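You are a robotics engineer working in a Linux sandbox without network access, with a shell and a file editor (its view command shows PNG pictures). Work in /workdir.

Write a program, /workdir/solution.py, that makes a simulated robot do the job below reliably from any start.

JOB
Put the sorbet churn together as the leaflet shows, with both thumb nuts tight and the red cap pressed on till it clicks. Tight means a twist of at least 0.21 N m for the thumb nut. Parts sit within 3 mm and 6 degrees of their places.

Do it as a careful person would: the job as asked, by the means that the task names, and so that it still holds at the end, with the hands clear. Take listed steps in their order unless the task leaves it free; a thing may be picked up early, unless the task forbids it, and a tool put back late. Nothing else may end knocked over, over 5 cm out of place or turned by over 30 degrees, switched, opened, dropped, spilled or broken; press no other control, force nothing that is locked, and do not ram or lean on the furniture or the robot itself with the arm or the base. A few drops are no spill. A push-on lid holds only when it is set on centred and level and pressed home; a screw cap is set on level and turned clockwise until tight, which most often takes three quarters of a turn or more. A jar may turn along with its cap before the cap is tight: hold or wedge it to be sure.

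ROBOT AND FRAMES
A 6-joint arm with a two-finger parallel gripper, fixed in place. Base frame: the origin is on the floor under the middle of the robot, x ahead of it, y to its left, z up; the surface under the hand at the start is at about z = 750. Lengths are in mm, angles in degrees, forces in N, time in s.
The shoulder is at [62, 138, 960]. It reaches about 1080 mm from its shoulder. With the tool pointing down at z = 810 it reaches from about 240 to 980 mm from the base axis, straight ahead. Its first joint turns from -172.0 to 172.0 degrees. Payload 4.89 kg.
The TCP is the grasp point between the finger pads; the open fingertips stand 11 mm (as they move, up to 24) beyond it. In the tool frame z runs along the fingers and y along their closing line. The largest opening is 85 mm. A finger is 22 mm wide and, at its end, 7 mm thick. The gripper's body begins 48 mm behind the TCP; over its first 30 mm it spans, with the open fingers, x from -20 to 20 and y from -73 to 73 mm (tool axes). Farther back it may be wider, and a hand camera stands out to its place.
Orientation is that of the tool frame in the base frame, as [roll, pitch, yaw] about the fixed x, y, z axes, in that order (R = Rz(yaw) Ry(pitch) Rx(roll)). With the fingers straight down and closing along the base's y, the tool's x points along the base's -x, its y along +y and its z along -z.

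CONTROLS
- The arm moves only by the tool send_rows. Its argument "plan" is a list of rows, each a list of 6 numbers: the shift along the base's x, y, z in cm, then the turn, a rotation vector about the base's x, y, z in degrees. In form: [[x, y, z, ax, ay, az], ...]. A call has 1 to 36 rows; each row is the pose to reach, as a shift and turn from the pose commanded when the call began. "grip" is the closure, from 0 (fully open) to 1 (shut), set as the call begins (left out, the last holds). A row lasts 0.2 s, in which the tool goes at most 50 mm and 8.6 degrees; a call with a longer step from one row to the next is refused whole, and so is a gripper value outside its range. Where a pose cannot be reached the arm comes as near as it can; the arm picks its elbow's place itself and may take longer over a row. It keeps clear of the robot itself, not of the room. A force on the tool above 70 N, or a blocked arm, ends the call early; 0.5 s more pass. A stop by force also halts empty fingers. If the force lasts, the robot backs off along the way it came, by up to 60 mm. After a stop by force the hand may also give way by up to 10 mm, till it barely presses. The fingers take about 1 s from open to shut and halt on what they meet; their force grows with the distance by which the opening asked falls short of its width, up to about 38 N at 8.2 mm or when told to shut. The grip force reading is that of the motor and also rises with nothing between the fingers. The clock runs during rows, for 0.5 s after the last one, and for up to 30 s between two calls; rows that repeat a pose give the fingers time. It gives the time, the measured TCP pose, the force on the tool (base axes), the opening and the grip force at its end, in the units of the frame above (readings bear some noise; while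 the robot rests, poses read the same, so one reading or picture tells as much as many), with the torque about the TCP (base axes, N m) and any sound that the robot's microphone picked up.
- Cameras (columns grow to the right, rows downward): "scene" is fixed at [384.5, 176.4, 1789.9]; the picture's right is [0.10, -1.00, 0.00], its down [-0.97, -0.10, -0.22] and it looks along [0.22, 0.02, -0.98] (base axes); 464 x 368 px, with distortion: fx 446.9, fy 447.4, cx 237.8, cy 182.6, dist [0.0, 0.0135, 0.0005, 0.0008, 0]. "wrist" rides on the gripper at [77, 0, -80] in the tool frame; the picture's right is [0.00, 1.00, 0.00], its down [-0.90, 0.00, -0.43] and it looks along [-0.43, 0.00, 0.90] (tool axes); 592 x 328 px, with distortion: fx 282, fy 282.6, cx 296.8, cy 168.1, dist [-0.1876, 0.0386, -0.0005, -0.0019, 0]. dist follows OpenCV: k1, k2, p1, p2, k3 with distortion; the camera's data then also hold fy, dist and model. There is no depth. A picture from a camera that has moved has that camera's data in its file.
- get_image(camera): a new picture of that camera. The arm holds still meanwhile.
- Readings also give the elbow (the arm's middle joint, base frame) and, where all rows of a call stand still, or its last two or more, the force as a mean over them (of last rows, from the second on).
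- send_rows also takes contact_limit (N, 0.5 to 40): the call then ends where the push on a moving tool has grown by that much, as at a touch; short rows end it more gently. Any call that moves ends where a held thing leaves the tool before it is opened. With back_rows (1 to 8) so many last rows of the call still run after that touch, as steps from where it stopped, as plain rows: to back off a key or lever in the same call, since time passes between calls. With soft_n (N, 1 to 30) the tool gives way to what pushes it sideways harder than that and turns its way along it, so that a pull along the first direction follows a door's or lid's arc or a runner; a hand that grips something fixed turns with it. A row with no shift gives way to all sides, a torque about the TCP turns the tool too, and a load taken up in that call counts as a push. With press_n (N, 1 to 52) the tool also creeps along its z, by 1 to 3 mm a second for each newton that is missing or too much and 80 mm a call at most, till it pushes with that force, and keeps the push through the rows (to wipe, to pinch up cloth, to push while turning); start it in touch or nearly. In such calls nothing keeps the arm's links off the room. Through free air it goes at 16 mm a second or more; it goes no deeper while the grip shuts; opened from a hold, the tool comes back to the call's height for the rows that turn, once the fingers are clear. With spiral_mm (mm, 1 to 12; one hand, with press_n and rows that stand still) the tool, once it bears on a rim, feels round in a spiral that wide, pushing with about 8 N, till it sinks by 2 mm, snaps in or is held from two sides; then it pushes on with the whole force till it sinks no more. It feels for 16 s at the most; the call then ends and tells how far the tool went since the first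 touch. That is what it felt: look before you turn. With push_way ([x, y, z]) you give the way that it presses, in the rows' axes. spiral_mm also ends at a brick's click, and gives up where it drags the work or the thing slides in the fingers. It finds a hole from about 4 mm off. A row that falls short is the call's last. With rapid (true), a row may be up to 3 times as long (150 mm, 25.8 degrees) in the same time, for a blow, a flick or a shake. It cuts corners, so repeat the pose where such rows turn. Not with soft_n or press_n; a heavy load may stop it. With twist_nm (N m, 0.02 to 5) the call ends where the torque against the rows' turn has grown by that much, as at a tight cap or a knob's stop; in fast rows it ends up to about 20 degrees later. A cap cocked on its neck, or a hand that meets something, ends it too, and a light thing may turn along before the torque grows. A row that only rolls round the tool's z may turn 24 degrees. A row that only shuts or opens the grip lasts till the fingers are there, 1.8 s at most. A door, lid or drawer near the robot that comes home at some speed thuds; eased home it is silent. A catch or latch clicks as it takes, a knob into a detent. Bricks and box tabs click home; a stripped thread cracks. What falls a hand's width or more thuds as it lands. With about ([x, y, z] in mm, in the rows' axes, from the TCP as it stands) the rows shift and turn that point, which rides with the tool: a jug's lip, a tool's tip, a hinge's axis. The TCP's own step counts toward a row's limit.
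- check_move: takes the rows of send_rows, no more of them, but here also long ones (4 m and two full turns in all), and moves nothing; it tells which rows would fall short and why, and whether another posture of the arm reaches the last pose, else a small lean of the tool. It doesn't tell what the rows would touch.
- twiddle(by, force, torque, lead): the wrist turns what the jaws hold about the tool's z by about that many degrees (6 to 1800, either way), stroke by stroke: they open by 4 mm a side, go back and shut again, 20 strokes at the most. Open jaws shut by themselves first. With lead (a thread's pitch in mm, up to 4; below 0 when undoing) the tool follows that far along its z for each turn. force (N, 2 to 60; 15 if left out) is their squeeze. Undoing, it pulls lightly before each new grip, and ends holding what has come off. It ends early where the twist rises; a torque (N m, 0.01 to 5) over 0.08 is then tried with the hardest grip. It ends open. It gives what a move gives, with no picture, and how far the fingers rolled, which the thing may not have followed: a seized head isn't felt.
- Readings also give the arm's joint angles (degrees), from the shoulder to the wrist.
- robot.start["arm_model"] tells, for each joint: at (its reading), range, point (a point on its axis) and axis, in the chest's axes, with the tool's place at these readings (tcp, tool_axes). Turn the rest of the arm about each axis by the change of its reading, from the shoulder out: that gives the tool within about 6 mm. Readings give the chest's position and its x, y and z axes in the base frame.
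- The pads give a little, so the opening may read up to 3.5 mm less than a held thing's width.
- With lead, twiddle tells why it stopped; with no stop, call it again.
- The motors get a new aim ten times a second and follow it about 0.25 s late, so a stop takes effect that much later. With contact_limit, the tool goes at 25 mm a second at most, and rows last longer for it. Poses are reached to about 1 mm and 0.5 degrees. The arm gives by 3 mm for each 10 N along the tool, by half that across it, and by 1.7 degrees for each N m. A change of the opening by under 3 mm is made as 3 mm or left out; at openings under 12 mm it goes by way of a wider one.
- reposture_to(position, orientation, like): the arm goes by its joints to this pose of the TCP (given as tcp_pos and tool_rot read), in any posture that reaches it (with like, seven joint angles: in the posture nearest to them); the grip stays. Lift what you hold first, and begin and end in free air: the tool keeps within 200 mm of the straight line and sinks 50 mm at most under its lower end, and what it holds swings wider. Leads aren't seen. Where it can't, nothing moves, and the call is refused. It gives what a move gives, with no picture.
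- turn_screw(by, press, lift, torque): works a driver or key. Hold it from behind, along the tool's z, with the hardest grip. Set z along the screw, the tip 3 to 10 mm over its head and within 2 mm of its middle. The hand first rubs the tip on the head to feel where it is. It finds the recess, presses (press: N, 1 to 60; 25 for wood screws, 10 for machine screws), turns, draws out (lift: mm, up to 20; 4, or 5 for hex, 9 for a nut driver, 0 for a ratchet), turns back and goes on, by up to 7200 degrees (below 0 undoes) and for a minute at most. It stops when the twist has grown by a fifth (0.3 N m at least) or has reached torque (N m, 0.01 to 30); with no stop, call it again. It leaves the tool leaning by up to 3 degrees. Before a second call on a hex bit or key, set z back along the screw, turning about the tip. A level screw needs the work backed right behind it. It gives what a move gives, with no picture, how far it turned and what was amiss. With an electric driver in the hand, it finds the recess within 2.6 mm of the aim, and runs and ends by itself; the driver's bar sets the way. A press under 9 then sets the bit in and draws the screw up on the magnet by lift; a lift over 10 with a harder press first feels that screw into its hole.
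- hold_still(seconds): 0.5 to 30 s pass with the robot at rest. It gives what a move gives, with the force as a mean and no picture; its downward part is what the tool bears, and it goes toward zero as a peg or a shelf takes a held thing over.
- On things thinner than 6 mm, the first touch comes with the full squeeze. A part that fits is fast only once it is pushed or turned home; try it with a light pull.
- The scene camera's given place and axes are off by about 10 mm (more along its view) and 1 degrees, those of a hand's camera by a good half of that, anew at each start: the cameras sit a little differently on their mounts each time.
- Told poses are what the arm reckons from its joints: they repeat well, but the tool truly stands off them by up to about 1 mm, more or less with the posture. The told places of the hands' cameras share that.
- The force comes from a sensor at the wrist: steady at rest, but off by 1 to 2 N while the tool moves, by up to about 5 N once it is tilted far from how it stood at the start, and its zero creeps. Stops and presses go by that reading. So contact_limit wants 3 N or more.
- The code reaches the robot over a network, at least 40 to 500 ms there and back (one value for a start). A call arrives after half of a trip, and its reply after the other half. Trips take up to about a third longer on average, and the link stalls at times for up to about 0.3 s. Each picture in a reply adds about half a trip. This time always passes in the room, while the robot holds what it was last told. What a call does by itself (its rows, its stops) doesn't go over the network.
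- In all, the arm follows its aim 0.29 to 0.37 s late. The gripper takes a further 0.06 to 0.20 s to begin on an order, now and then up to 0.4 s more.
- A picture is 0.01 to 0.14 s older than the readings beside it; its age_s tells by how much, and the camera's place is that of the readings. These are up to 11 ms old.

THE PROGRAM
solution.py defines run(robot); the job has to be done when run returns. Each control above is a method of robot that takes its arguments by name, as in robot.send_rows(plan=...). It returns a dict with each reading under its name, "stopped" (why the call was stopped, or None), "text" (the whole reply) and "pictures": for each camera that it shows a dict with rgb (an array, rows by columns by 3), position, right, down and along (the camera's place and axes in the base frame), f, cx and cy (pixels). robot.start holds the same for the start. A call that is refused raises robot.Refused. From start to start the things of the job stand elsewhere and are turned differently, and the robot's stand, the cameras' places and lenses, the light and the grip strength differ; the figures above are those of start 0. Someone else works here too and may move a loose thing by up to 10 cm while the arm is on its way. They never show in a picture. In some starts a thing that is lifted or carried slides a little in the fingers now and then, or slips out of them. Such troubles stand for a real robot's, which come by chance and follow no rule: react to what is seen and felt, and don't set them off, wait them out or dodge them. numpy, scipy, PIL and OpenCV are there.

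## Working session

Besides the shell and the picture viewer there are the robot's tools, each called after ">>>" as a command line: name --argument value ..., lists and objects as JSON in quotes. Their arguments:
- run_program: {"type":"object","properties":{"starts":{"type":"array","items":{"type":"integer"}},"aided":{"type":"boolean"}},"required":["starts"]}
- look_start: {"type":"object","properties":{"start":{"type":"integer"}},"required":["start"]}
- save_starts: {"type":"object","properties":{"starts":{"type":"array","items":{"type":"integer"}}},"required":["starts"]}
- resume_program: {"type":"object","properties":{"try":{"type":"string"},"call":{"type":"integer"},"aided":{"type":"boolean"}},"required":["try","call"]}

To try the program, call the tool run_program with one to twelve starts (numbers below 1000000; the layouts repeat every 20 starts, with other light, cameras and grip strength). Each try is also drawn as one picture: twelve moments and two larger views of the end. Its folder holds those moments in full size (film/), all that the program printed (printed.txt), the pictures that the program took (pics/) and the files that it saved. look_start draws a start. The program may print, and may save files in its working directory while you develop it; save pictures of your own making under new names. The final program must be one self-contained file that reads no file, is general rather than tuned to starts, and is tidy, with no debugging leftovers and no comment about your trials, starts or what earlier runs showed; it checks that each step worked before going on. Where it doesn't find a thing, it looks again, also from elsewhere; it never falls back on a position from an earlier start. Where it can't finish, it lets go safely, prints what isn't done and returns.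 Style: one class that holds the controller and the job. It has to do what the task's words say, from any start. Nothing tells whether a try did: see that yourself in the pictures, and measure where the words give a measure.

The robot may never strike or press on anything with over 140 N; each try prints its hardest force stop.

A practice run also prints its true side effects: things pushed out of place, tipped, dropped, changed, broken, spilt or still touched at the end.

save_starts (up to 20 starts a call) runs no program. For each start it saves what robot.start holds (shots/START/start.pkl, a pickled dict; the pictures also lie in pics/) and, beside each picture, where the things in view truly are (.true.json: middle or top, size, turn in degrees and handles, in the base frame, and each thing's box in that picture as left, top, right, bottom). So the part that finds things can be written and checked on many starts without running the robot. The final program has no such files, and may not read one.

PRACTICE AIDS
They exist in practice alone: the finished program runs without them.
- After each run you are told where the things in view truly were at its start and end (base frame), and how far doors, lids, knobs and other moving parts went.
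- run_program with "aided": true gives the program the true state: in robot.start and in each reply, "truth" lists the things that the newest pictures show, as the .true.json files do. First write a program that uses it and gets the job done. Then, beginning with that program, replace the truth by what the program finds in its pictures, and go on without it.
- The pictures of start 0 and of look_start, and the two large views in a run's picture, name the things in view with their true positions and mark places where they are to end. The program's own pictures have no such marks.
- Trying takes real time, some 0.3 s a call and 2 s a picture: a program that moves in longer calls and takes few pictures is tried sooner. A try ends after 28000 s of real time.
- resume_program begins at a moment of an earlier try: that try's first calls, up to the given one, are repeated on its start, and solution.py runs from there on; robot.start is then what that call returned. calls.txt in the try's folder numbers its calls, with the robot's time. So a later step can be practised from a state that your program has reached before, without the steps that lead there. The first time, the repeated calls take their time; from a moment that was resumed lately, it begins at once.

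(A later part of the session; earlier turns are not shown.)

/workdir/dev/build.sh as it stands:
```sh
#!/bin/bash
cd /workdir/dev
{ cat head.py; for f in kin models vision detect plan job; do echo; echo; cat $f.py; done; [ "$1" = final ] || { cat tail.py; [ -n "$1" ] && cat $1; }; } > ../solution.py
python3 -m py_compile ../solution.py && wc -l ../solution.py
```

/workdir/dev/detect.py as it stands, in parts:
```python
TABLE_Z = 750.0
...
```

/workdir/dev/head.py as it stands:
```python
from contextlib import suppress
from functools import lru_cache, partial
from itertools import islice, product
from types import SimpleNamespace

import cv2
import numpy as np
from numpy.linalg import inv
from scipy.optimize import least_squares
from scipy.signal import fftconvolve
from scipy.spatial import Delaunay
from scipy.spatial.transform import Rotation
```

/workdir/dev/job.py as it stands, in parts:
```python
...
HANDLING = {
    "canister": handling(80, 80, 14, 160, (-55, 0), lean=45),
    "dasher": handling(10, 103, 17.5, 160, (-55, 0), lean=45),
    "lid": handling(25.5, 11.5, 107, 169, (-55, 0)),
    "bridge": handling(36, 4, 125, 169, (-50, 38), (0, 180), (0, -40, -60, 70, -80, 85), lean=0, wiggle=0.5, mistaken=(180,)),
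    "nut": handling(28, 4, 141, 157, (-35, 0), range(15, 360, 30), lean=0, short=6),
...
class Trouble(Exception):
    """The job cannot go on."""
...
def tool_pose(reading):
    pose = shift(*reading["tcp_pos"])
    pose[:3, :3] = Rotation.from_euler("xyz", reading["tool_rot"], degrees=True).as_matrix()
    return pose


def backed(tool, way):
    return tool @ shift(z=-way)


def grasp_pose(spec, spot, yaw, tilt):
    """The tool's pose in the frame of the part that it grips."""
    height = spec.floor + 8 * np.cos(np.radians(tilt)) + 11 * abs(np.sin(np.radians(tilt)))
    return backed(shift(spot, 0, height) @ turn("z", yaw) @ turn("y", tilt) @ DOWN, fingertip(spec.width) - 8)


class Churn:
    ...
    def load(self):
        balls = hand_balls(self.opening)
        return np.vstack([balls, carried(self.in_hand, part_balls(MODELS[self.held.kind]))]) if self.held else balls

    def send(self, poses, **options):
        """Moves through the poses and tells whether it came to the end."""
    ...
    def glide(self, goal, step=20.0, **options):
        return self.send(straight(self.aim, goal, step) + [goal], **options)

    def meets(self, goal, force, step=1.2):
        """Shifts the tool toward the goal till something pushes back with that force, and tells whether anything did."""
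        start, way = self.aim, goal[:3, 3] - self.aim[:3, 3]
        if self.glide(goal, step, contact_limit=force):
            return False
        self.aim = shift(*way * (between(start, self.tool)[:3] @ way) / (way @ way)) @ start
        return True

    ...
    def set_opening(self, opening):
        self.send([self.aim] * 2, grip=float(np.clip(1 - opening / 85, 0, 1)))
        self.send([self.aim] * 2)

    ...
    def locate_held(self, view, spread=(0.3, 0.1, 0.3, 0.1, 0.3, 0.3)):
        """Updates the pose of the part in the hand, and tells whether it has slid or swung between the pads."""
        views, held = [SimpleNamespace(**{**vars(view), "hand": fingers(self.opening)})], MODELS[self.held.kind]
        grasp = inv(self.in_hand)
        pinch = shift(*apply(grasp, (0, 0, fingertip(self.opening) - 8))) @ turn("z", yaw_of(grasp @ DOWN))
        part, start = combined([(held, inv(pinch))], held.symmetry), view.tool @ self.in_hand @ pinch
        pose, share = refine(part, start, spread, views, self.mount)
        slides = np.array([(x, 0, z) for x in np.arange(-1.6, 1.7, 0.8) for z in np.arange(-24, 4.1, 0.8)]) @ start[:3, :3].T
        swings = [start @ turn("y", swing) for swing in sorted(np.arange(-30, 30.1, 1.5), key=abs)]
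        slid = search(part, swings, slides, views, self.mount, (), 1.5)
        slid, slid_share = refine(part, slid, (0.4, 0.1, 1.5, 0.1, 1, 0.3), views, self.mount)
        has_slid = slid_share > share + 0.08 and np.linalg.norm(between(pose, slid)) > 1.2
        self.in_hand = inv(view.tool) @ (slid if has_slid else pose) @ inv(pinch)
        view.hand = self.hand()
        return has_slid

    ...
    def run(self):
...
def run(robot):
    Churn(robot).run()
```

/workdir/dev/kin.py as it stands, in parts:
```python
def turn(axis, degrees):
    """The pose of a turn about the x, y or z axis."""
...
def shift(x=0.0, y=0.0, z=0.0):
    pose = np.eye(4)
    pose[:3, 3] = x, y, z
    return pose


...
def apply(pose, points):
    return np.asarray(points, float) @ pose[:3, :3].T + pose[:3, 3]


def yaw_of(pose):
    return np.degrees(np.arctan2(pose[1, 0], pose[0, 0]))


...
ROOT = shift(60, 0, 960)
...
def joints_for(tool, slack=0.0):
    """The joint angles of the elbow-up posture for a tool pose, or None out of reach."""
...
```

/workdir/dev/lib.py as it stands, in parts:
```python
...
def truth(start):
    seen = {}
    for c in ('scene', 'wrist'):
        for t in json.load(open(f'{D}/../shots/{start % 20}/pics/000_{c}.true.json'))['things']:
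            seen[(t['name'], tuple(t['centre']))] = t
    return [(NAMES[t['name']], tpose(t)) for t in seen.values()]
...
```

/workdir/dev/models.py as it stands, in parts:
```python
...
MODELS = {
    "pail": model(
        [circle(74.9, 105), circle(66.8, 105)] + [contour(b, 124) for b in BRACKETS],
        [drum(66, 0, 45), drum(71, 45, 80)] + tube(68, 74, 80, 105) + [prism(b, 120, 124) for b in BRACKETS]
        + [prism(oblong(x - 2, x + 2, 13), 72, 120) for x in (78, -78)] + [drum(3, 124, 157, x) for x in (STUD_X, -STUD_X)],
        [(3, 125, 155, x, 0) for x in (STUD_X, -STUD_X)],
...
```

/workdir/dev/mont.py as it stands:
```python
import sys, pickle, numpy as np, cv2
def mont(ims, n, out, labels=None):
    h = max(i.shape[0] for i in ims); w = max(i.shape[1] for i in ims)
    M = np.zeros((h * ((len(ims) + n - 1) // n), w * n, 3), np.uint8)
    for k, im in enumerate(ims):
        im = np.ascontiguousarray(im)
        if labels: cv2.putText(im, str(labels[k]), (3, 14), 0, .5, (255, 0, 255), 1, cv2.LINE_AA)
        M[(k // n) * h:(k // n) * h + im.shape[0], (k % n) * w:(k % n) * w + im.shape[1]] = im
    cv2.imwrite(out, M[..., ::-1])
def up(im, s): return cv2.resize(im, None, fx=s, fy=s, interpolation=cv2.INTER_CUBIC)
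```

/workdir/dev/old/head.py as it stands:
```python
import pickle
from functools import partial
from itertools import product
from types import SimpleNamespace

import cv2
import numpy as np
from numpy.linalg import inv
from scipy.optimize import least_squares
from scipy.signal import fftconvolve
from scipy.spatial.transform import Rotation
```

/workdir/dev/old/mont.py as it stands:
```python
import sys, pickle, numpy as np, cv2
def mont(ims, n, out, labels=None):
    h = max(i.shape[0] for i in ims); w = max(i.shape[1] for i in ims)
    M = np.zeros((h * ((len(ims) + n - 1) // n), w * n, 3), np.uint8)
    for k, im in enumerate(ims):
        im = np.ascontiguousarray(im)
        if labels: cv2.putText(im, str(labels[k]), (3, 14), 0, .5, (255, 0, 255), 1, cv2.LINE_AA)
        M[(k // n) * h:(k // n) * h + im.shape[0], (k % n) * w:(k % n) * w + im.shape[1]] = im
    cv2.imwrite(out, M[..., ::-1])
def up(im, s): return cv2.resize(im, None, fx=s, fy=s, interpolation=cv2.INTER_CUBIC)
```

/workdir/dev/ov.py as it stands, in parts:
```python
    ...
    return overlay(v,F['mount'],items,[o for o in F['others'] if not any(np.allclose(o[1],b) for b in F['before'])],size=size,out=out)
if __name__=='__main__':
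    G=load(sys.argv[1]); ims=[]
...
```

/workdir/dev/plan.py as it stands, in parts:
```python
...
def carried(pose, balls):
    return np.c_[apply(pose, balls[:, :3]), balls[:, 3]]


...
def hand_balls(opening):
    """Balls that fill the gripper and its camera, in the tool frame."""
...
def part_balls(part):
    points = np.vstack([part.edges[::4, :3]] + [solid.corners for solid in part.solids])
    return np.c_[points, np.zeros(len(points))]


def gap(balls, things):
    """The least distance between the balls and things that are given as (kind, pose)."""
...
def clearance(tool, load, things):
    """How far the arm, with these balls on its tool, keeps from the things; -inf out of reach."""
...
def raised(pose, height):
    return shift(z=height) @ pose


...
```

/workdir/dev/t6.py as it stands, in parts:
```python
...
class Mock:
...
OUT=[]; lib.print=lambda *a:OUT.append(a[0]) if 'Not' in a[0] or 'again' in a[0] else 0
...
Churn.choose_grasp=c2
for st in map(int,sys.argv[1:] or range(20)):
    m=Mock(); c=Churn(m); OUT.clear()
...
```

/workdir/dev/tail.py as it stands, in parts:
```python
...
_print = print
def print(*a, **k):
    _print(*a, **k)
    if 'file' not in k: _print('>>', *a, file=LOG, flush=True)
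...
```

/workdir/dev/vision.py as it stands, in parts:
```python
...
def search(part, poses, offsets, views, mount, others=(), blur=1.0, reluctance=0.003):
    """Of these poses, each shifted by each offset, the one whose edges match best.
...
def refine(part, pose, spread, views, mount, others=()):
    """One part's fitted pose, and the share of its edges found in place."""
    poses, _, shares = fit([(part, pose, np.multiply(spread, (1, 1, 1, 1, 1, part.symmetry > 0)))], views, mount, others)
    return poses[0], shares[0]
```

```bash
cd /workdir/dev && python3 - <<'E'
s=open('job.py').read()
s=s.replace('''        swings = [start @ turn("y", swing) for swing in sorted(np.arange(-30, 30.1, 1.5), key=abs)]
        slid = search(part, swings, slides, views, self.mount, (), 1.5)
        slid, slid_share = refine(part, slid, (0.4, 0.1, 1.5, 0.1, 1, 0.3), views, self.mount)
''','''        turns = [start @ turn(axis, angle) for axis, most in (("y", 30), ("z", 12))
                 for angle in sorted(np.arange(-most, most + 1, 1.5), key=abs)]
        slid = search(part, turns, slides, views, self.mount, (), 1.5)
        slid, slid_share = refine(part, slid, (0.4, 0.1, 1.5, 0.1, 1, 1), views, self.mount)
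''').replace("has slid or swung between","has slid or turned between")
open('job.py','w').write(s)
E
cat detect.py; python3 -m pyflakes --version; python3 -m pylint --version
```

```text
TABLE_Z = 750.0
HUES = {"wood": (0.30, -0.37, 0.13), "green": (-0.5, -0.24, 0.22), "blue": (-0.48, 0.31, 0.2),
        "brass": (0.26, -0.85, 0.25), "red": (1.05, -0.05, 0.4), "grey": (0.0, 0.02, 0.12)}


def likeness(colour, rgb, level):
    """How well pixels fit a named colour (0 to 1) in a picture of this general brightness."""
    if colour == "busy":
        return cv2.GaussianBlur(np.linalg.norm(edge_field(rgb), axis=2), (0, 0), 1.5)
    logs = np.log(rgb + 12)
    red, blue, width = HUES.get(colour, HUES["grey"])
    off = (logs[..., 0] - logs[..., 1] - red) ** 2 + (logs[..., 2] - logs[..., 1] - blue) ** 2
    fit = np.exp(-0.5 * off / width ** 2)
    if colour == "black":
        fit *= np.clip((np.log(level + 12) - logs[..., 1] - 0.2) / 0.35, 0, 1)
    return fit


def colour_match(part, pose, views, mount, others=()):
    """The mean fit of a part's colours at this pose."""
    fits = []
    for view in views:
        to_camera = inv(view.tool @ mount) @ pose
        for colour, points in part.colours:
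            seen = unhidden(points, pose, view, mount, others) & ~hidden(points, inv(to_camera)[:3, 3], part.solids, -1.5)
            if colour != "busy" and seen.any():
                pixels = project(view.lens, apply(to_camera, points[seen]))
                fits += list(likeness(colour, sample(view.rgb, pixels[None]), np.median(view.rgb))[0])
    return np.sum(fits) / (len(fits) + 2)


def uncovered(view, mount, others):
    """A mask of the pixels that show neither the fingers nor the given parts."""
    mask = np.ones(view.rgb.shape[:2], np.float32)
    for solids, pose in [(view.hand, view.tool)] + [(MODELS[name].solids, pose) for name, pose in others]:
        for solid in solids:
            a, b = solid.corners[:, None, None], solid.corners[None, :, None]
            filled = (a + (b - a) * np.linspace(0, 1, 5 if len(a) > 8 else 20)[:, None]).reshape(-1, 3)
            points = apply(inv(view.tool @ mount) @ pose, filled)
            points = points[np.hypot(points[:, 0], points[:, 1]) < 1.85 * points[:, 2]]
            if len(points) > 2:
                cv2.fillConvexPoly(mask, cv2.convexHull(project(view.lens, points).round().astype(np.int32)), 0)
    mask[[0, -1]] = mask[:, [0, -1]] = 0
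    return cv2.erode(mask, np.ones((5, 5)))


def candidates(part, views, mount, others, count=6, cell=2.0):
    """The likeliest poses of a part that stands on the table, from level maps merged over the views."""
    grid = np.mgrid[330:1130:cell, -350:850:cell].transpose(1, 2, 0).astype(np.float32)
    masks = [uncovered(view, mount, others) for view in views]

    def merged(z, feature):
        points = np.dstack([grid, np.full(grid.shape[:2], TABLE_Z + z, np.float32)])
        total, weights = 0.0, 0.15
        for view, mask in zip(views, masks):
            inside = apply(inv(view.tool @ mount), points).astype(np.float32)
            pixels = project(view.lens, inside)
            weight = (sample(mask, pixels) * np.clip(350 / np.linalg.norm(inside, axis=2), 0, 1.2) ** 2)[..., None]
            total = total + weight * np.atleast_3d(feature(sample(view.rgb, pixels), np.median(view.rgb)))
            weights = weights + weight
        return total / weights

    level = part.edges[(part.edges[:, 5] == 0) & (part.edges[:, 2] > 0)]
    edge_terms, colour_terms = [], []
    for z in set(level[:, 2]):
        layer = cv2.GaussianBlur(merged(z, lambda rgb, _: edge_field(rgb)), (0, 0), 0.6)
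        rows = level[level[:, 2] == z]
        edge_terms.append((layer[..., 0] + 1j * layer[..., 1], rows[:, 0] + 1j * rows[:, 1], rows[:, 3] + 1j * rows[:, 4]))
    for colour, points in part.colours:
        colour_terms.append((merged(points[0, 2], partial(likeness, colour))[..., 0], points[:, 0] + 1j * points[:, 1]))

    def score(turns, gather):
        """The match, averaged over turns that are given as complex factors."""
        edges = sum(gather(layer, np.outer(turns, places), np.outer(turns, ways) ** 2) for layer, places, ways in edge_terms)
        colours = sum(gather(layer, np.outer(turns, places), 1 / len(places)) for layer, places in colour_terms)
        return (edges / len(level) / len(turns) + 0.1) * (colours / len(colour_terms) / len(turns)) ** 2

    def steps(places):
        return np.round(np.stack([places.real.ravel(), places.imag.ravel()]) / cell).astype(int)

    def everywhere(layer, places, weights):
        half = np.abs(steps(places)).max()
        kernel = np.zeros((2 * half + 1,) * 2, complex)
        np.add.at(kernel, tuple(half - steps(places)), np.ravel(weights))
        return fftconvolve(layer, kernel, "same").real

    def at_likely(layer, places, weights):
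        cells = np.ravel_multi_index(likely[:, :, None] + steps(places)[:, None], layer.shape, mode="clip")
        return np.sum(layer.ravel()[cells] * np.ravel(weights), axis=1).real

    yaws = np.arange(0, max(part.symmetry, 1), np.degrees(3 / np.hypot(level[:, 0], level[:, 1]).max()))
    turns = np.exp(1j * np.radians(yaws))
    overall = score(turns, everywhere)
    likely = np.array(np.unravel_index(np.argsort(-overall, axis=None)[:1500], overall.shape))
    scores = np.array([score([one], at_likely) for one in turns])
    spots, best, poses = grid[tuple(likely)], scores.max(axis=0), []
    while len(poses) < count and best.max() > 0:
        k = best.argmax()
        poses.append(shift(*spots[k], TABLE_Z) @ turn("z", yaws[scores[:, k].argmax()]))
        best[np.linalg.norm(spots - spots[k], axis=1) < 22] = 0
    return poses


def offset_grid(reach, step):
    return np.array([(x, y, 0.0) for x in np.arange(-reach, reach + 1e-6, step) for y in np.arange(-reach, reach + 1e-6, step)])


def settle_pose(part, pose, views, mount, others, reach=4.0, swing=6.0):
    """The best pose on the same level within reach (mm) and swing (degrees), with its edge and colour match."""
    size = np.hypot(part.edges[:, 0], part.edges[:, 1]).max()
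    step = min(np.degrees(1.2 / size), 4.0)
    half = round(min(swing, part.symmetry / 2) / step)
    poses = [pose @ turn("z", k * step) for k in sorted(range(-half, half + 1), key=abs)]
    pose = search(part, poses, offset_grid(reach, 1.0), views, mount, others)
    pose, share = refine(part, pose, (2, 2, 0, 0, 0, 4), views, mount, others)
    return pose, share, colour_match(part, pose, views, mount, others)


def feature_rays(views):
    """For pairs of views, the rays in the camera's frame of the spots that look alike in both."""
    sift, found, pairs = cv2.SIFT_create(contrastThreshold=0.02, enable_precise_upscale=True), [], []
    for view in views:
        spots, looks = sift.detectAndCompute(view.signal[..., 0].astype(np.uint8), None)
        if len(spots) < 5:
            continue
        lens = view.lens
        matrix = np.array([[lens["f"], 0, lens["cx"]], [0, lens["fy"], lens["cy"]], [0, 0, 1]])
        flat = cv2.undistortPointsIter(np.array([[spot.pt] for spot in spots]), matrix, np.array(lens["dist"], float),
                                       None, None, (cv2.TERM_CRITERIA_COUNT, 20, 0))[:, 0]
        rays = np.c_[flat, np.ones(len(flat))] / np.sqrt(1 + np.sum(flat ** 2, axis=1))[:, None]
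        for other, other_rays, other_looks in found:
            alike = np.array([(a.queryIdx, a.trainIdx) for a, b in cv2.BFMatcher().knnMatch(looks, other_looks, 2)
                              if a.distance < 0.75 * b.distance])
            if len(alike) and np.linalg.norm(between(view.tool, other.tool)[:3]) > 40:
                pairs.append((view, rays[alike[:, 0]], other, other_rays[alike[:, 1]]))
        found.append((view, rays, looks))
    return pairs


def crossings(pairs, mount):
    """Where the paired rays come nearest, and by what angle (radians) they miss each other."""
    points, misses = [], []
    for view, rays, other, other_rays in pairs:
        first, second = view.tool @ mount, other.tool @ mount
        a, b, base = rays @ first[:3, :3].T, other_rays @ second[:3, :3].T, second[:3, 3] - first[:3, 3]
        across, plane_a, plane_b = np.cross(a, b), np.cross(base, a), np.cross(base, b)
        points.append(first[:3, 3] + a * (np.sum(plane_b * across, 1) / (np.sum(across ** 2, 1) + 1e-12))[:, None])
        misses.append(across @ base / np.sqrt(np.sum(plane_a ** 2 + plane_b ** 2, 1)))
    return np.vstack(points), np.concatenate(misses)


def rough_mount(pairs, told):
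    """The camera's mount that makes the paired rays meet. Its place along the tool cannot be told this way."""
    def mount(five):
        return moved(told, np.insert(five, 2, 0))

    def residuals(five):
        return np.r_[300 * crossings(pairs, mount(five))[1], five / (12, 12, 2, 2, 2)]

    five = np.zeros(5)
    for scale in (3.0, 1.0, 0.5):
        five = least_squares(residuals, five, loss="cauchy", f_scale=scale).x
    return mount(five)


def find_leaflet(pairs, views, mount):
    """The pose of the leaflet, the slanted face that holds most of the matched spots; or None."""
    points, misses = crossings(pairs, mount)
    points = points[(np.abs(misses) < 0.005) & (points[:, 2] > TABLE_Z + 8) & (points[:, 2] < TABLE_Z + 270)]
    most, pose = 20, None
    for yaw in np.arange(-45, 45.1, 0.5):
        local = apply(turn("z", -yaw), points)
        feet = local[:, 0] - LEAFLET_SLANT * (local[:, 2] - TABLE_Z)
        close = np.abs(feet[:, None] - feet) < 5
        if len(points) and close.sum(axis=1).max() > most:
            on = close[close.sum(axis=1).argmax()]
            most, pose = on.sum(), turn("z", yaw) @ shift(np.median(feet[on]), np.median(local[on, 1]), TABLE_Z) @ turn("x", 90)
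    if pose is None:
        return None
    offsets = np.array([(x, 0, z) for x in np.arange(-12, 12.1, 2) for z in np.arange(-160, 160.1, 2)]) @ pose[:3, :3].T
    return search(MODELS["leaflet"], [pose @ turn("y", a) for a in np.arange(-3, 3.1, 0.75)], offsets, views, mount, (), 1.5, 0)
python3.13: No module named pyflakes
python3.13: No module named pylint
```

```bash
cd /workdir/dev && cat > t18.py <<'E'
from lib import *
def allthings(st):
    seen={}
    for c in ('scene','wrist'):
        for t in json.load(open(f'{D}/../shots/{st}/pics/000_{c}.true.json'))['things']: seen[(t['name'],tuple(t['centre']))]=t
    return list(seen.values())
from collections import defaultdict
rel=defaultdict(list); gaps=defaultdict(list)
for st in range(20):
    T=[t for t in truth(st) if t[0]!='leaflet']; pail=[p for n,p in T if n=='pail'][0]
    lf=[t for t in allthings(st) if t['name']=='leaflet']
    if lf: print(st,'leaflet',lf[0]['centre'],lf[0]['yaw'],'pail',pail[:2,3],yaw_of(pail).round())
    for n,p in T:
        rel[n].append(np.r_[p[:2,3],p[:2,3]-pail[:2,3],np.linalg.norm(p[:2,3]-ROOT[:2,3])])
        b=carried(p,part_balls(MODELS[n])); 
        g=[]
        for m,q in T:
            if q is not p:
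                c=carried(q,part_balls(MODELS[m])); g.append(np.linalg.norm(b[:,None,:2]-c[None,:,:2],axis=2).min())
        gaps[n].append(min(g))
for n,r in rel.items(): r=np.array(r); print(n,r.min(0).round(),r.max(0).round(),np.sort(gaps[n])[[0,1,2,10]].round())
E
python3 t18.py
```

```text
3 leaflet [915.0, 185.0, 883.0] -87.0 pail [681. 290.] -176.0
5 leaflet [852.0, 162.0, 883.0] -87.0 pail [625. 310.] -90.0
pail [625. 107.   0.   0. 604.] [815. 380.   0.   0. 833.] [19. 26. 27. 47.]
canister [597. 281. -76. 145. 673.] [ 968.  569.  189.  304. 1032.] [19. 27. 32. 67.]
dasher [ 599.  280. -169.   -1.  649.] [907. 687. 161. 359. 987.] [40. 48. 52. 70.]
lid [ 490.  344. -206.  160.  607.] [765. 645.  46. 349. 848.] [32. 36. 40. 55.]
bridge [ 486.  -37. -220. -318.  464.] [ 652.  465. -115.  100.  695.] [19. 22. 24. 44.]
large gear [ 479. -109. -198. -301.  430.] [ 849.  231.  102. -146.  796.] [22. 34. 37. 45.]
small gear [ 531. -148. -184. -331.  473.] [883. 470. 134.  90. 908.] [19. 29. 35. 49.]
crank [ 443. -193. -222. -337.  389.] [796. 199. 120. -72. 739.] [22. 24. 30. 50.]
nut [ 476. -133. -227. -414.  453.] [844. 484. 131. 188. 786.] [20. 22. 32. 38.]
cap [ 481. -128. -222. -365.  424.] [880. 326. 114.  33. 852.] [22. 26. 30. 44.]
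```

```bash
cd /workdir/dev && nproc && cat > t19.py <<'E'
import re
exec(open('t6.py').read().split('for st in map')[0])
ALL=[[t for t in truth(s) if t[0]!='leaflet'] for s in range(20)]
def flat(n,p):
    b=part_balls(MODELS[n]); return apply(p,b[:,:3])[:,:2]
def layout(seed):
    r=np.random.default_rng(seed)
    while True:
        pail=dict(ALL[r.integers(20)])['pail']; pail=shift(*r.uniform(-20,20,2))@pail@turn('z',r.uniform(-8,8))
        lf=shift(pail[0,3]+r.uniform(212,245),pail[1,3]+r.uniform(-150,0),TABLE_Z)@turn('z',r.uniform(-5,6))@shift(-100)@turn('x',90)
        T=[('pail',pail)]
        for kind in ('canister','dasher','lid','bridge','large gear','small gear','crank','nut','nut','cap'):
            for _ in range(200):
                src=ALL[r.integers(20)]; c=[p for n,p in src if n==kind]; p=c[r.integers(len(c))]
                xy=p[:2,3]-dict(src)['pail'][:2,3]+pail[:2,3]+r.uniform(-25,25,2)
                p=shift(*xy,TABLE_Z)@turn('z',yaw_of(p)+r.uniform(-8,8) if kind=='bridge' else r.uniform(0,360))
                if np.linalg.norm(xy-ROOT[:2,3])>{'canister':1035,'dasher':995}.get(kind,915) or xy[0]<435: continue
                a=flat(kind,p)
                if gap(carried(p,part_balls(MODELS[kind])),[('leaflet',lf)])<25: continue
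                if all(np.linalg.norm(a[:,None]-flat(m,q)[None],axis=2).min()>19 and np.linalg.norm(xy-q[:2,3])>(75 if m=='pail' else 40) for m,q in T): T.append((kind,p)); break
            else: break
        if len(T)==11: return T+[('leaflet',lf)]
if __name__=='__main__':
  for st in (range(int(sys.argv[1]),int(sys.argv[2])) if len(sys.argv)==3 else map(int,sys.argv[1].split(','))):
    m=Mock(); c=Churn(m); OUT.clear()
    c.things=[SimpleNamespace(kind=n,pose=p) for n,p in layout(st)]
    c.take_stock=lambda:None
    c.look=lambda:SimpleNamespace(tool=c.tool,hand=[])
    try: c.run()
    except Exception as e: OUT.append('Not CRASH '+repr(e))
    if any('Not' in o or 'again' in o for o in OUT): print(st,[o[:70] for o in OUT if 'Not' in o or 'again' in o or 'setdown' in o][-4:],flush=True)
E
export OMP_NUM_THREADS=1; (timeout 560 python3 t19.py 0 80 > /tmp/a.txt & timeout 560 python3 t19.py 80 160 > /tmp/b.txt; wait; cat /tmp/a.txt /tmp/b.txt)
```

```text
2
62 ['Trying again: the nut is hard to get at.', 'setdown nut', 'Trying again: the nut is hard to get at.', 'Not done: the nut could not be fitted. Not fitted: large gear, small g']
101 ['Not done: the canister cannot be gripped where it stands. Not fitted: ']
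102 ['Trying again: the nut is hard to get at.', 'setdown nut', 'Trying again: the nut is hard to get at.', 'Not done: the nut could not be fitted. Not fitted: large gear, small g']
119 ['Trying again: the nut is hard to get at.', 'setdown nut', 'Trying again: the nut is hard to get at.', 'Not done: the nut could not be fitted. Not fitted: large gear, small g']
```

```bash
cd /workdir/dev && cat > t20.py <<'E'
import sys; A=sys.argv[:]; __name__='x'
exec(open('t19.py').read())
for st in (62,102,119,101):
    T=layout(st); pail=T[0][1]; print(st,'pail',fmt(pail)[[0,1,5]],'can',fmt(T[1][1])[[0,1]],'leaf',fmt(T[-1][1])[[0,1,5]])
    if st==101:
        can=T[1][1]; others=[t for t in T if t[0]!='canister']; spec=HANDLING['canister']; hand=hand_balls(85)
        for tilt in (25,30,35,40,45):
            row=[]
            for yaw in range(-20,90,8):
                tool=shift(*can[:3,3])@grasp_pose(spec,0,yaw+180,tilt); tool2=shift(*can[:3,3])@grasp_pose(spec,0,yaw,-tilt)
                row.append('/'.join('  -' if joints_for(t) is None else f'{min(clearance(backed(t,w),hand,others) for w in (0,30,60,120)):3.0f}' for t in (tool,tool2)))
            print(tilt,*row)
        continue
    others=[T[0],T[-1],('bridge',raised(pail,125))]; spec=HANDLING['nut']; hand=hand_balls(spec.opening)
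    for x in (88,-88):
        seat=pail@shift(x,0,141); print('  ',seat[:2,3].round(),np.linalg.norm(seat[:2,3]-ROOT[:2,3]).round(),[ [round(max(-99,clearance(raised(seat,h)@turn('z',y)@grasp_pose(spec,0,15,0),hand,others))) for y in range(0,360,90)] for h in (0,45)])
E
python3 t20.py
```

```text
62 pail [813.91 386.23 -87.39] can [856.61 547.56] leaf [948.79 374.     0.65]
   [818. 298.] 815.0 [[7, 2, 7, -99], [38, 25, 38, -99]]
   [810. 474.] 887.0 [[7, 6, 7, -99], [-99, -99, -99, -99]]
102 pail [807.44 387.95 -87.24] can [840.65 571.67] leaf [942.39 299.16   4.8 ]
   [812. 300.] 809.0 [[7, 2, 7, -99], [38, 25, 38, -99]]
   [803. 476.] 882.0 [[7, 6, 7, -99], [-99, -99, -99, -99]]
119 pail [813.28 387.76 -89.7 ] can [861.8  567.86] leaf [950.28 239.25   1.2 ]
   [814. 300.] 811.0 [[7, 2, 7, -99], [38, 25, 38, -99]]
   [813. 476.] 891.0 [[7, 6, 7, -99], [-99, -99, -99, -99]]
101 pail [697.38 391.39 -89.54] can [856.28 660.76] leaf [819.41 371.85   4.56]
25   -/  -   -/  -   -/  -   -/  -   -/  -   -/  -   -/  -   -/  -   -/  -   -/  -   -/  -   -/  -   -/  -   -/  -
30   -/  -   -/  -   -/  -   -/  -   -/  -   -/  -   -/  -   -/  -   -/  -   -/  -   -/  -   -/  -   -/  -   -/  -
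35   -/  -   -/  -   -/  -   -/  -   -/  -   -/  -   -/  4   -/  8   -/  2  -1/ -1   1/  1   -/  -   -/  -   -/  -
40   -/  -   -/  -   -/  -   -/  - -10/-10   -/-10   -/ -4   -/ -0   -/  1  -3/ -3  -2/ -2  -2/ -2   -/  -   -/  -
45   -/  -   -/  -   -/  -   -/  - -32/-32   -/-29   -/-18   -/-19   -/-18 -21/-21 -22/-22 -13/-13  -9/ -9   -/  -
```

```bash
cd /workdir/dev && sed -i 's/^TILTS = .*/TILTS = (0, 15, -15, 25, -25, 30, -30, 35, -35, 40, -40, 45)/' job.py && cat > x4.py <<'E'


_cal, _fwi, _press, _bring, _find = Churn.calibrate, Churn.feel_way_in, Churn.press, Churn.bring, Churn.find
N = dict(fwi=0, press=0, find=0)
def cal(self):
    _cal(self); p = self.built[0]; p.pose = shift(-55, 60) @ p.pose @ turn('z', 12)
def fwi(self, goal):
    if self.held.kind in ('large gear',) and N['fwi'] < 3:
        N['fwi'] += 1; self.meets(raised(self.aim, -8), 4); return False
    return _fwi(self, goal)
def press(self, steps):
    N['press'] += 1
    return False if N['press'] == 1 else _press(self, steps)
def bring(self, guide, x, yaws):
    g = _bring(self, guide, x, yaws)
    if self.held.kind == 'crank': raise Trouble('test')
    return g
def find(self, part, views, others, least_share=0.28):
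    if part is MODELS['cap'] and not N['find']: N['find'] = 1; return None
    return _find(self, part, views, others, least_share)
Churn.calibrate, Churn.feel_way_in, Churn.press, Churn.bring, Churn.find = cal, fwi, press, bring, find
E
./build.sh x4.py
```

```text
1382 ../solution.py
```

>>> run_program --starts '[45,50,56]'

```text
start 45: the program ran to its end; ended at 1295 s after 390 calls; force stops 0; side effects: none; picture: runs/021_start45/film.png
truly, at the start (base frame, mm): churn pail middle [625.0, 310.0, 828.0], turned -90.0 degrees; churn canister middle [624.0, 499.0, 800.0], turned -78.0 degrees; churn dasher middle [769.0, 633.0, 825.0], turned 61.0 degrees; canister lid middle [490.0, 595.0, 762.0], turned 19.0 degrees; gear bridge middle [489.0, 366.0, 773.0], turned -79.0 degrees; large gear middle [479.0, 97.0, 760.0], turned -167.0 degrees; small gear middle [658.0, 149.0, 778.0], turned -5.0 degrees; churn crank middle [690.0, 50.0, 772.0], turned -89.0 degrees; thumb nut middle [571.0, 119.0, 758.0], turned 159.0 degrees; thumb nut middle [488.0, 186.0, 758.0], turned -104.0 degrees; shaft cap middle [579.0, 65.0, 757.0], turned 72.0 degrees; leaflet middle [852.0, 162.0, 883.0], turned -87.0 degrees
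truly, at the end (base frame, mm): churn pail middle [625.0, 310.0, 828.0], turned -90.0 degrees; churn canister middle [626.0, 310.0, 814.0], turned -78.0 degrees; canister lid middle [625.0, 309.0, 869.0], turned -10.0 degrees; gear bridge middle [625.0, 310.0, 898.0], turned -90.0 degrees; large gear middle [625.0, 309.0, 901.0], turned -89.0 degrees; small gear middle [658.0, 149.0, 778.0], turned -5.0 degrees; churn crank middle [690.0, 50.0, 772.0], turned -89.0 degrees; thumb nut middle [625.0, 222.0, 899.0], turned -160.0 degrees; thumb nut middle [625.0, 398.0, 899.0], turned -70.0 degrees; shaft cap middle [625.0, 309.0, 920.0], turned 102.0 degrees; leaflet middle [852.0, 162.0, 883.0], turned -87.0 degrees
Trying again: the pail is not where it was.
Trying again: the large gear does not go home.
Not done: the cap does not click. Not fitted: crank, small gear.

start 50: the program ran to its end; ended at 1101 s after 391 calls; force stops 0; side effects: none; picture: runs/021_start50/film.png
truly, at the start (base frame, mm): churn pail middle [725.0, 232.0, 828.0], turned -163.0 degrees; churn canister middle [769.0, 423.0, 800.0], turned 95.0 degrees; churn dasher middle [675.0, 560.0, 825.0], turned -34.0 degrees; canister lid middle [566.0, 400.0, 762.0], turned -166.0 degrees; gear bridge middle [532.0, 143.0, 773.0], turned -90.0 degrees; large gear middle [772.0, 63.0, 760.0], turned -105.0 degrees; small gear middle [676.0, 9.0, 778.0], turned 72.0 degrees; churn crank middle [803.0, -43.0, 772.0], turned 74.0 degrees; thumb nut middle [672.0, 393.0, 758.0], turned 140.0 degrees; thumb nut middle [711.0, -52.0, 758.0], turned 47.0 degrees; shaft cap middle [810.0, -128.0, 757.0], turned -146.0 degrees
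truly, at the end (base frame, mm): churn pail middle [725.0, 232.0, 828.0], turned -163.0 degrees; churn canister middle [726.0, 233.0, 814.0], turned 80.0 degrees; canister lid middle [726.0, 232.0, 869.0], turned 177.0 degrees; gear bridge middle [726.0, 232.0, 898.0], turned -164.0 degrees; large gear middle [726.0, 232.0, 901.0], turned -73.0 degrees; small gear middle [676.0, 9.0, 778.0], turned 72.0 degrees; churn crank middle [803.0, -43.0, 772.0], turned 74.0 degrees; thumb nut middle [810.0, 257.0, 899.0], turned 97.0 degrees; thumb nut middle [641.0, 207.0, 899.0], turned 36.0 degrees; shaft cap middle [725.0, 232.0, 920.0], turned -129.0 degrees
Trying again: the pail is not where it was.
Trying again: the large gear does not go home.
Not done: the cap does not click. Not fitted: crank, small gear.

start 56: the program ran to its end; ended at 1210 s after 424 calls; force stops 0; side effects: none; picture: runs/021_start56/film.png
truly, at the start (base frame, mm): churn pail middle [719.0, 273.0, 828.0], turned -88.0 degrees; churn canister middle [886.0, 438.0, 800.0], turned -158.0 degrees; churn dasher middle [701.0, 459.0, 825.0], turned 40.0 degrees; canister lid middle [558.0, 519.0, 762.0], turned -94.0 degrees; gear bridge middle [567.0, 336.0, 773.0], turned -112.0 degrees; large gear middle [649.0, 15.0, 760.0], turned -4.0 degrees; small gear middle [824.0, 60.0, 778.0], turned 174.0 degrees; churn crank middle [529.0, -42.0, 772.0], turned -59.0 degrees; thumb nut middle [523.0, 173.0, 758.0], turned 60.0 degrees; thumb nut middle [605.0, 168.0, 758.0], turned 11.0 degrees; shaft cap middle [752.0, -77.0, 757.0], turned -104.0 degrees
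truly, at the end (base frame, mm): churn pail middle [719.0, 272.0, 828.0], turned -87.0 degrees; churn canister middle [720.0, 273.0, 814.0], turned -42.0 degrees; canister lid middle [720.0, 273.0, 869.0], turned -106.0 degrees; gear bridge middle [720.0, 273.0, 898.0], turned -87.0 degrees; large gear middle [720.0, 273.0, 901.0], turned 2.0 degrees; small gear middle [824.0, 60.0, 778.0], turned 174.0 degrees; churn crank middle [529.0, -42.0, 772.0], turned -59.0 degrees; thumb nut middle [724.0, 184.0, 899.0], turned -35.0 degrees; thumb nut middle [715.0, 360.0, 899.0], turned -6.0 degrees; shaft cap middle [719.0, 273.0, 920.0], turned -72.0 degrees
Trying again: the pail is not where it was.
Trying again: the large gear does not go home.
Not done: the cap does not click. Not fitted: crank, small gear.
```

```bash
cd /workdir/dev && for s in 45 50; do tac ../runs/021_start$s/log.txt | sed -n '1,/HEIGHT cap/p' | tac | grep -v '^view' | sed -E 's/ ?mean force.*\]//; s/ t[0-9.]+ / /; s/joints allow.*//; s/T=[^ ]* //' | cut -c1-170 | awk 'NR<=30'; echo; done
```

```text
HEIGHT cap 0.1,0.2,1.6,-0.1,-0.1,-0.1
== let_go
#369 2r[0.0,0.0,0.0,0.0,0.0,0.0] {'grip': 0.63} p=623.9,308.7,940.5 r=180.0,0.2,-164.7 F=1.2,0.1,0.3 w=32.0 | heard: snap
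#370 2r[0.0,0.0,0.0,0.0,0.0,0.0]  p=623.9,308.7,940.5 r=180.0,0.2,-164.7 F=1.1,-0.4,0.5 w=32.0
#371 9r[-0.0,-0.1,45.0,0.0,0.0,0.0]  p=623.9,307.7,985.0 r=180.0,0.2,-164.7 F=0.4,-0.4,-0.3 w=32.0 
#372 2r[0.0,0.0,0.0,0.0,0.0,0.0] {'grip': 1.0} p=623.9,307.7,984.9 r=180.0,0.2,-164.7 F=0.5,-0.4,-0.2 w=0.0
#373 2r[0.0,0.0,0.0,0.0,0.0,0.0]  p=623.9,307.7,984.9 r=180.0,0.2,-164.7 F=0.6,-0.6,-0.3 w=0.0
#374 4r[-0.2,0.1,-24.6,-0.2,0.0,-0.0]  p=623.4,308.5,960.1 r=180.0,0.2,-164.7 F=0.9,0.1,0.8 w=0.0 
#375 15r[0.0,0.0,-16.0,0.0,0.0,0.0] {'contact_limit': 4} p=623.6,308.8,950.6 r=180.0,0.2,-164.7 F=0.5,-0.1,1.6 w=0.0 
== press
#376 3r[0.0,0.0,-1.5,0.0,0.0,0.0]  p=623.7,308.8,950.5 r=180.0,0.3,-164.7 F=0.0,-0.2,5.2 w=0.0 
#377 3r[0.0,0.0,-1.5,0.0,0.0,0.0]  p=623.8,308.8,950.5 r=180.0,0.3,-164.7 F=-0.4,-0.4,7.4 w=0.0 
#378 3r[0.0,0.0,-1.5,0.0,0.0,0.0]  p=623.9,308.9,950.5 r=180.0,0.3,-164.7 F=-0.7,-0.2,9.8 w=0.0 
#379 3r[0.0,0.0,-1.5,0.0,0.0,0.0]  p=624.1,308.9,950.4 r=-180.0,0.4,-164.7 F=-1.4,-0.5,14.0 w=0.0 
#380 3r[0.0,0.0,-1.5,0.0,0.0,0.0]  p=624.0,308.8,950.5 r=-180.0,0.4,-164.7 F=-1.8,-0.8,15.7 w=0.0 
#381 3r[0.0,0.0,-1.5,0.0,0.0,0.0]  p=623.9,308.9,950.4 r=180.0,0.6,-164.7 F=-0.8,-1.0,20.0 w=0.0 
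#382 3r[0.0,0.0,-1.5,0.0,0.0,0.0]  p=624.3,308.9,950.4 r=180.0,0.5,-164.7 F=-2.2,-1.1,21.7 w=0.0 
#383 3r[0.0,0.0,-1.5,0.0,0.0,0.0]  p=624.5,308.8,950.3 r=179.9,0.6,-164.7 F=-2.9,-1.1,26.4 w=0.0 
#384 3r[0.0,0.0,-1.5,0.0,0.0,0.0]  p=624.3,308.6,950.3 r=179.9,0.8,-164.7 F=-1.0,0.2,28.2 w=0.0 
#385 3r[0.0,0.0,-1.5,0.0,0.0,0.0]  p=624.3,308.6,950.2 r=179.9,0.9,-164.7 F=-0.9,0.1,32.0 w=0.0 
#386 3r[0.0,0.0,-1.5,0.0,0.0,0.0]  p=624.5,308.9,950.1 r=180.0,0.9,-164.7 F=-1.9,-1.3,34.5 w=0.0 
#387 3r[0.0,0.0,-1.5,0.0,0.0,0.0]  p=624.5,308.8,950.2 r=179.9,0.9,-164.7 F=-2.3,0.4,35.8 w=0.0 
#388 10r[0.8,0.1,17.6,0.3,-0.8,-0.1]  p=624.3,308.8,950.7 r=180.0,0.7,-164.7 F=0.1,-0.2,3.6 w=0.0 
#389 7r[0.0,0.0,35.0,0.0,0.0,0.0]  p=624.3,308.8,984.9 r=180.0,0.7,-164.7 F=0.9,-0.2,0.0 w=0.0 
>> Not done: the cap does not click. Not fitted: crank, small gear.
== leave
#390 14r[-62.4,-357.5,102.5,-0.2,0.9,-15.3]  p=561.8,-48.5,1087.3 r=-180.0,-0.1,-180.0 F=1.3,0.3,0.5 w=0.0
RSS 486 cpu 218

HEIGHT cap 0.3,-0.0,1.7,-0.0,0.1,-0.1
== let_go
#370 2r[0.0,0.0,0.0,0.0,0.0,0.0] {'grip': 0.63} p=725.0,231.9,940.6 r=-180.0,-0.1,-178.0 F=-0.5,-0.5,1.3 w=32.0 | heard: snap
#371 2r[0.0,0.0,0.0,0.0,0.0,0.0]  p=725.0,231.9,940.6 r=-180.0,-0.1,-178.0 F=-0.6,-0.6,1.2 w=32.0
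#372 9r[-0.0,-0.0,45.0,0.0,0.0,0.0]  p=724.8,232.0,985.2 r=-180.0,-0.1,-178.0 F=-0.7,-0.8,0.5 w=32.0 
#373 2r[0.0,0.0,0.0,0.0,0.0,0.0] {'grip': 1.0} p=724.8,232.0,985.2 r=-180.0,-0.1,-178.0 F=-0.7,-0.8,0.8 w=0.0
#374 2r[0.0,0.0,0.0,0.0,0.0,0.0]  p=724.8,232.0,985.2 r=-180.0,-0.1,-178.0 F=-0.7,-0.9,0.6 w=0.0
#375 4r[-0.2,-0.1,-24.7,-0.0,0.0,-0.0]  p=724.8,231.8,960.8 r=-180.0,-0.1,-178.0 F=-0.3,-1.0,0.5 w=0.0 
#376 15r[0.0,0.0,-16.0,0.0,0.0,0.0] {'contact_limit': 4} p=724.3,231.7,950.7 r=-180.0,-0.1,-178.0 F=-0.8,-0.2,1.3 w=0.0 
== press
#377 3r[0.0,0.0,-1.5,0.0,0.0,0.0]  p=724.3,231.7,950.6 r=-180.0,-0.1,-178.0 F=-1.0,-0.3,5.1 w=0.0 
#378 3r[0.0,0.0,-1.5,0.0,0.0,0.0]  p=724.4,231.7,950.5 r=-180.0,0.0,-178.0 F=-1.0,-0.1,7.2 w=0.0 
#379 3r[0.0,0.0,-1.5,0.0,0.0,0.0]  p=724.4,231.7,950.5 r=-180.0,0.0,-178.0 F=-1.8,-0.3,9.3 w=0.0 
#380 3r[0.0,0.0,-1.5,0.0,0.0,0.0]  p=724.5,231.7,950.4 r=180.0,0.1,-178.0 F=-2.0,-0.4,13.0 w=0.0 
#381 3r[0.0,0.0,-1.5,0.0,0.0,0.0]  p=724.6,231.7,950.4 r=180.0,0.1,-178.0 F=-2.4,-0.3,15.1 w=0.0 
#382 3r[0.0,0.0,-1.5,0.0,0.0,0.0]  p=724.7,231.7,950.4 r=180.0,0.2,-178.0 F=-2.9,-0.5,19.0 w=0.0 
#383 3r[0.0,0.0,-1.5,0.0,0.0,0.0]  p=725.1,231.9,950.4 r=180.0,0.2,-178.0 F=-3.1,-0.5,21.2 w=0.0 
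#384 3r[0.0,0.0,-1.5,0.0,0.0,0.0]  p=725.1,231.9,950.4 r=180.0,0.3,-178.0 F=-3.2,-0.7,24.6 w=0.0 
#385 3r[0.0,0.0,-1.5,0.0,0.0,0.0]  p=724.9,231.9,950.3 r=180.0,0.4,-178.0 F=-2.0,-0.5,26.6 w=0.0 
#386 3r[0.0,0.0,-1.5,0.0,0.0,0.0]  p=725.2,231.9,950.3 r=180.0,0.5,-178.0 F=-2.8,-1.1,30.7 w=0.0 
#387 3r[0.0,0.0,-1.5,0.0,0.0,0.0]  p=725.2,231.9,950.2 r=179.9,0.5,-178.0 F=-2.6,-0.9,32.5 w=0.0 
#388 3r[0.0,0.0,-1.5,0.0,0.0,0.0]  p=725.3,231.9,950.2 r=179.9,0.6,-178.0 F=-3.5,-1.2,36.3 w=0.0 
#389 10r[0.5,-0.0,17.5,0.1,-0.6,-0.0]  p=725.0,231.9,950.7 r=179.9,0.4,-178.0 F=0.3,-0.3,3.9 w=0.0 
#390 7r[0.0,0.0,35.0,0.0,0.0,0.0]  p=725.0,231.8,985.2 r=179.9,0.4,-178.0 F=-0.1,-0.3,0.4 w=0.0 
>> Not done: the cap does not click. Not fitted: crank, small gear.
== leave
#391 17r[-404.1,276.7,55.7,-0.1,0.6,-2.0]  p=320.9,508.7,1040.5 r=-179.9,0.1,-179.6 F=-0.2,-0.2,1.1 w=0.0
RSS 306 cpu 214
```

```bash
cd /workdir/dev && cl() { grep -v '^view' | sed -E 's/ ?mean force[^|]*\|//; s/ ?mean force.*\]//; s/ t[0-9.]+ / /; s/joints allow[^]]*\]//; s/T=[^ ]* //; s/,0.0,0.0,0.0\]/]/; s/ r=[^ ]*//' | cut -c1-190; }; for r in 021_start45 021_start56 020_start27 020_start39 020_start42; do echo $r; grep -B2 -A7 'HEIGHT cap' ../runs/$r/log.txt | cl; done; grep -ho 'heard: [^|]*' ../runs/02*/log.txt ../runs/019*/log.txt | sort | uniq -c
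```

```text
021_start45
#367 3r[0.0,0.2,0.1,0.0,0.1,0.0]  p=623.9,308.4,950.1 F=1.1,-0.3,0.7 w=17.9 
#368 14r[0.0,0.0,-15.2] {'contact_limit': 4} p=623.9,308.7,940.5 F=1.3,-0.1,1.4 w=17.9  | stopped in row 13: the force on the tool changed by as much as was asked; the commanded pose now lie
HEIGHT cap 0.1,0.2,1.6,-0.1,-0.1,-0.1
== let_go
#369 2r[0.0,0.0,0.0] {'grip': 0.63} p=623.9,308.7,940.5 F=1.2,0.1,0.3 w=32.0  | heard: snap
#370 2r[0.0,0.0,0.0]  p=623.9,308.7,940.5 F=1.1,-0.4,0.5 w=32.0 
#371 9r[-0.0,-0.1,45.0]  p=623.9,307.7,985.0 F=0.4,-0.4,-0.3 w=32.0 
#372 2r[0.0,0.0,0.0] {'grip': 1.0} p=623.9,307.7,984.9 F=0.5,-0.4,-0.2 w=0.0 
#373 2r[0.0,0.0,0.0]  p=623.9,307.7,984.9 F=0.6,-0.6,-0.3 w=0.0 
#374 4r[-0.2,0.1,-24.6,-0.2,0.0,-0.0]  p=623.4,308.5,960.1 F=0.9,0.1,0.8 w=0.0 
021_start56
#401 3r[0.0,0.2,0.0,0.0,0.0,-0.0]  p=719.1,272.8,950.0 F=0.1,0.2,0.3 w=18.1 
#402 14r[0.0,0.0,-14.9] {'contact_limit': 4} p=719.5,273.2,940.8 F=-0.4,-0.1,1.2 w=18.1  | stopped in row 12: the force on the tool changed by as much as was asked; the commanded pose now li
HEIGHT cap 0.3,0.5,1.7,-0.1,-0.1,0.0
== let_go
#403 2r[0.0,0.0,0.0] {'grip': 0.63} p=719.5,273.2,940.8 F=-0.3,0.2,0.3 w=31.9  | heard: snap
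#404 2r[0.0,0.0,0.0]  p=719.5,273.2,940.8 F=-0.4,0.1,0.2 w=31.9 
#405 9r[-0.0,-0.2,45.0]  p=718.9,272.8,985.5 F=0.2,0.5,-0.3 w=31.9 
#406 2r[0.0,0.0,0.0] {'grip': 1.0} p=718.9,272.7,985.5 F=0.1,0.4,-0.2 w=0.0 
#407 2r[0.0,0.0,0.0]  p=718.9,272.7,985.5 F=0.0,0.1,-0.2 w=0.0 
#408 4r[-0.1,0.1,-24.9,-0.2,0.0,-0.0]  p=719.2,272.7,960.4 F=0.0,0.2,0.4 w=0.0 
020_start27
#287 3r[0.0,0.1,-0.0,0.0,-0.0,-0.0]  p=816.0,282.1,949.7 F=0.2,0.7,-0.9 w=18.0 
#288 14r[0.0,0.0,-14.9] {'contact_limit': 4} p=815.9,282.3,944.8 F=0.2,-0.4,-0.8 w=18.0  | stopped in row 8: the force on the tool changed by as much as was asked; the commanded pose now lie
HEIGHT cap -0.0,0.3,6.0,-0.1,0.1,0.1
fit211 whole v[289] 815.8 282.2 927.9 -0.1 0.1 15.8 d=-0.0,-0.0,0.0,-0.0,0.0,-0.0 s=0.62
fit212 whole v[289] 814.4 281.8 918.9 -0.1 0.4 15.8 d=0.1,0.0,0.7,-0.1,0.3,-0.0 s=0.43
HEIGHT cap -0.1,0.3,6.0,-0.1,0.1,0.1
#290 4r[-0.3,0.7,2.5,-0.2,0.1,0.2]  p=816.0,282.1,946.9 F=0.4,-0.1,-0.9 w=18.0 
#291 12r[0.0,0.0,-12.1] {'contact_limit': 8} p=815.5,282.2,940.4 F=1.3,0.3,1.0 w=18.0  | stopped in row 11: the force on the tool changed by as much as was asked; the commanded pose now lies
HEIGHT cap -0.5,0.2,1.6,-0.1,0.1,0.1
== press
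#292 3r[0.0,0.0,-1.5]  p=815.5,282.2,940.3 F=1.1,0.4,3.7 w=18.0 
#293 3r[0.0,0.0,-1.5]  p=815.5,282.2,940.2 F=0.9,0.2,5.4 w=18.0 
#294 3r[0.0,0.0,-1.5]  p=815.7,282.2,940.1 F=0.7,0.2,8.9 w=18.0 
#295 3r[0.0,0.0,-1.5]  p=815.4,282.0,939.3 F=-0.2,-0.2,9.7 w=18.0  | heard: snap
#296 4r[-0.5,-0.2,4.9,-0.1,0.0,0.1]  p=815.2,281.9,939.3 F=1.4,0.2,0.7 w=18.0 
== let_go
020_start39
#318 3r[0.1,0.1,-0.0,-0.1,0.0,0.0]  p=664.3,252.0,949.9 F=-0.3,0.4,-1.2 w=17.6 
#319 14r[0.0,0.0,-15.0] {'contact_limit': 4} p=664.8,252.1,940.6 F=-0.1,0.3,-0.4 w=17.6  | stopped in row 10: the force on the tool changed by as much as was asked; the commanded pose now li
HEIGHT cap 0.6,0.4,1.7,-0.1,0.1,0.2
== press
#320 3r[0.0,0.0,-1.5]  p=664.4,252.2,940.5 F=-0.5,-0.1,3.8 w=17.6 
#321 3r[0.0,0.0,-1.5]  p=664.5,252.3,940.4 F=-0.6,-0.2,5.6 w=17.6 
#322 3r[0.0,0.0,-1.5]  p=664.6,251.8,940.3 F=-0.8,1.3,7.8 w=17.6 
#323 3r[0.0,0.0,-1.5]  p=664.6,251.8,939.4 F=-0.5,0.5,9.7 w=17.6  | heard: snap
#324 4r[0.3,0.4,4.8,0.0,-0.1,0.3]  p=664.5,251.8,939.4 F=0.3,0.4,0.3 w=17.6 
== let_go
020_start42
#324 2r[0.0,0.0,-9.0,0.0,-0.0,0.0]  p=767.0,277.6,949.5 F=-0.6,-1.6,0.7 w=18.0 
#325 14r[0.0,0.0,-14.7] {'contact_limit': 4} p=767.1,277.6,940.5 F=-0.3,-1.2,1.5 w=18.0  | stopped in row 12: the force on the tool changed by as much as was asked; the commanded pose now li
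HEIGHT cap -0.1,-0.1,1.7,0.0,0.2,-0.1
== press
#326 3r[0.0,0.0,-1.5]  p=767.2,277.7,940.4 F=-0.3,-0.9,4.5 w=18.0 
#327 3r[0.0,0.0,-1.5]  p=767.3,277.7,940.3 F=-0.7,-1.5,6.2 w=18.0 
#328 3r[0.0,0.0,-1.5]  p=767.5,277.7,940.2 F=-1.1,-1.3,8.0 w=18.0 
#329 3r[0.0,0.0,-1.5]  p=767.3,278.0,939.2 F=-1.5,-1.5,10.2 w=18.0  | heard: snap
#330 4r[0.2,0.3,4.7,0.1,0.0,-0.1]  p=767.4,278.0,939.3 F=-0.4,-1.2,1.0 w=18.0 
== let_go
     15 heard: snap
      4 heard: thud 
```

```bash
cd /workdir/dev && cat x3.py | head -20; grep -n -E '^ *36[6-9]' ../runs/021_start45/calls.txt | cut -c1-100; grep -n -E '^ *29[5-7]' ../runs/020_start27/calls.txt | cut -c1-100
cat > x5.py <<'E'


def _run(robot):
    c = Churn.__new__(Churn); c.robot, c.reading, c.held = robot, robot.start, None; c.aim = tool_pose(robot.start)
    def rep(t): _print(t, np.round(c.reading['tcp_pos'], 1), c.reading['ft_force'], c.reading['grip_width'], c.reading.get('heard'))
    c.send([c.aim] * 3); rep('start')
    c.send([c.aim] * 2, grip=0.63); rep('open'); c.send([c.aim] * 3); rep('open')
    c.set_opening(7.7); rep('shut')
    for k in range(8): c.glide(raised(c.aim, 1.5), 0.8); rep('pull')
E
./build.sh x5.py
```

```text
def _run(robot):
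    def sweep(step, n):
        r = robot.send_rows(plan=[[0,0,0,0,0,0]]*2); z = r['ft_torque'][2]
        r = robot.send_rows(plan=[[0,0,0,0,0,0]]*2, grip=1.0)
        r = robot.send_rows(plan=[[0,0,0,0,0,0]]*5)
        out = []
        for k in range(n):
            r = robot.send_rows(plan=[[0,0,0,0,0,step/2]]+[[0,0,0,0,0,step]]*3)
            out.append(r['ft_torque'][2])
        print('zero', z, 'grip', r['grip_force'], out)
        r = robot.send_rows(plan=[[0,0,0,0,0,0]]*4, grip=0.5)
    sweep(-4, 10)
    for k in range(3):
        r = robot.twiddle(by=720, force=20, torque=0.3, lead=1.0); print(r['fingers rolled'], r['stopped'])
        if r['stopped']: break
    sweep(2, 24)
366:366 1242.9 s send_rows
367:367 1244.6 s send_rows
368:368 1248.2 s send_rows
369:369 1250.1 s send_rows
295:295 857.9 s send_rows
296:296 859.4 s send_rows
297:297 860.8 s send_rows
1370 ../solution.py
```

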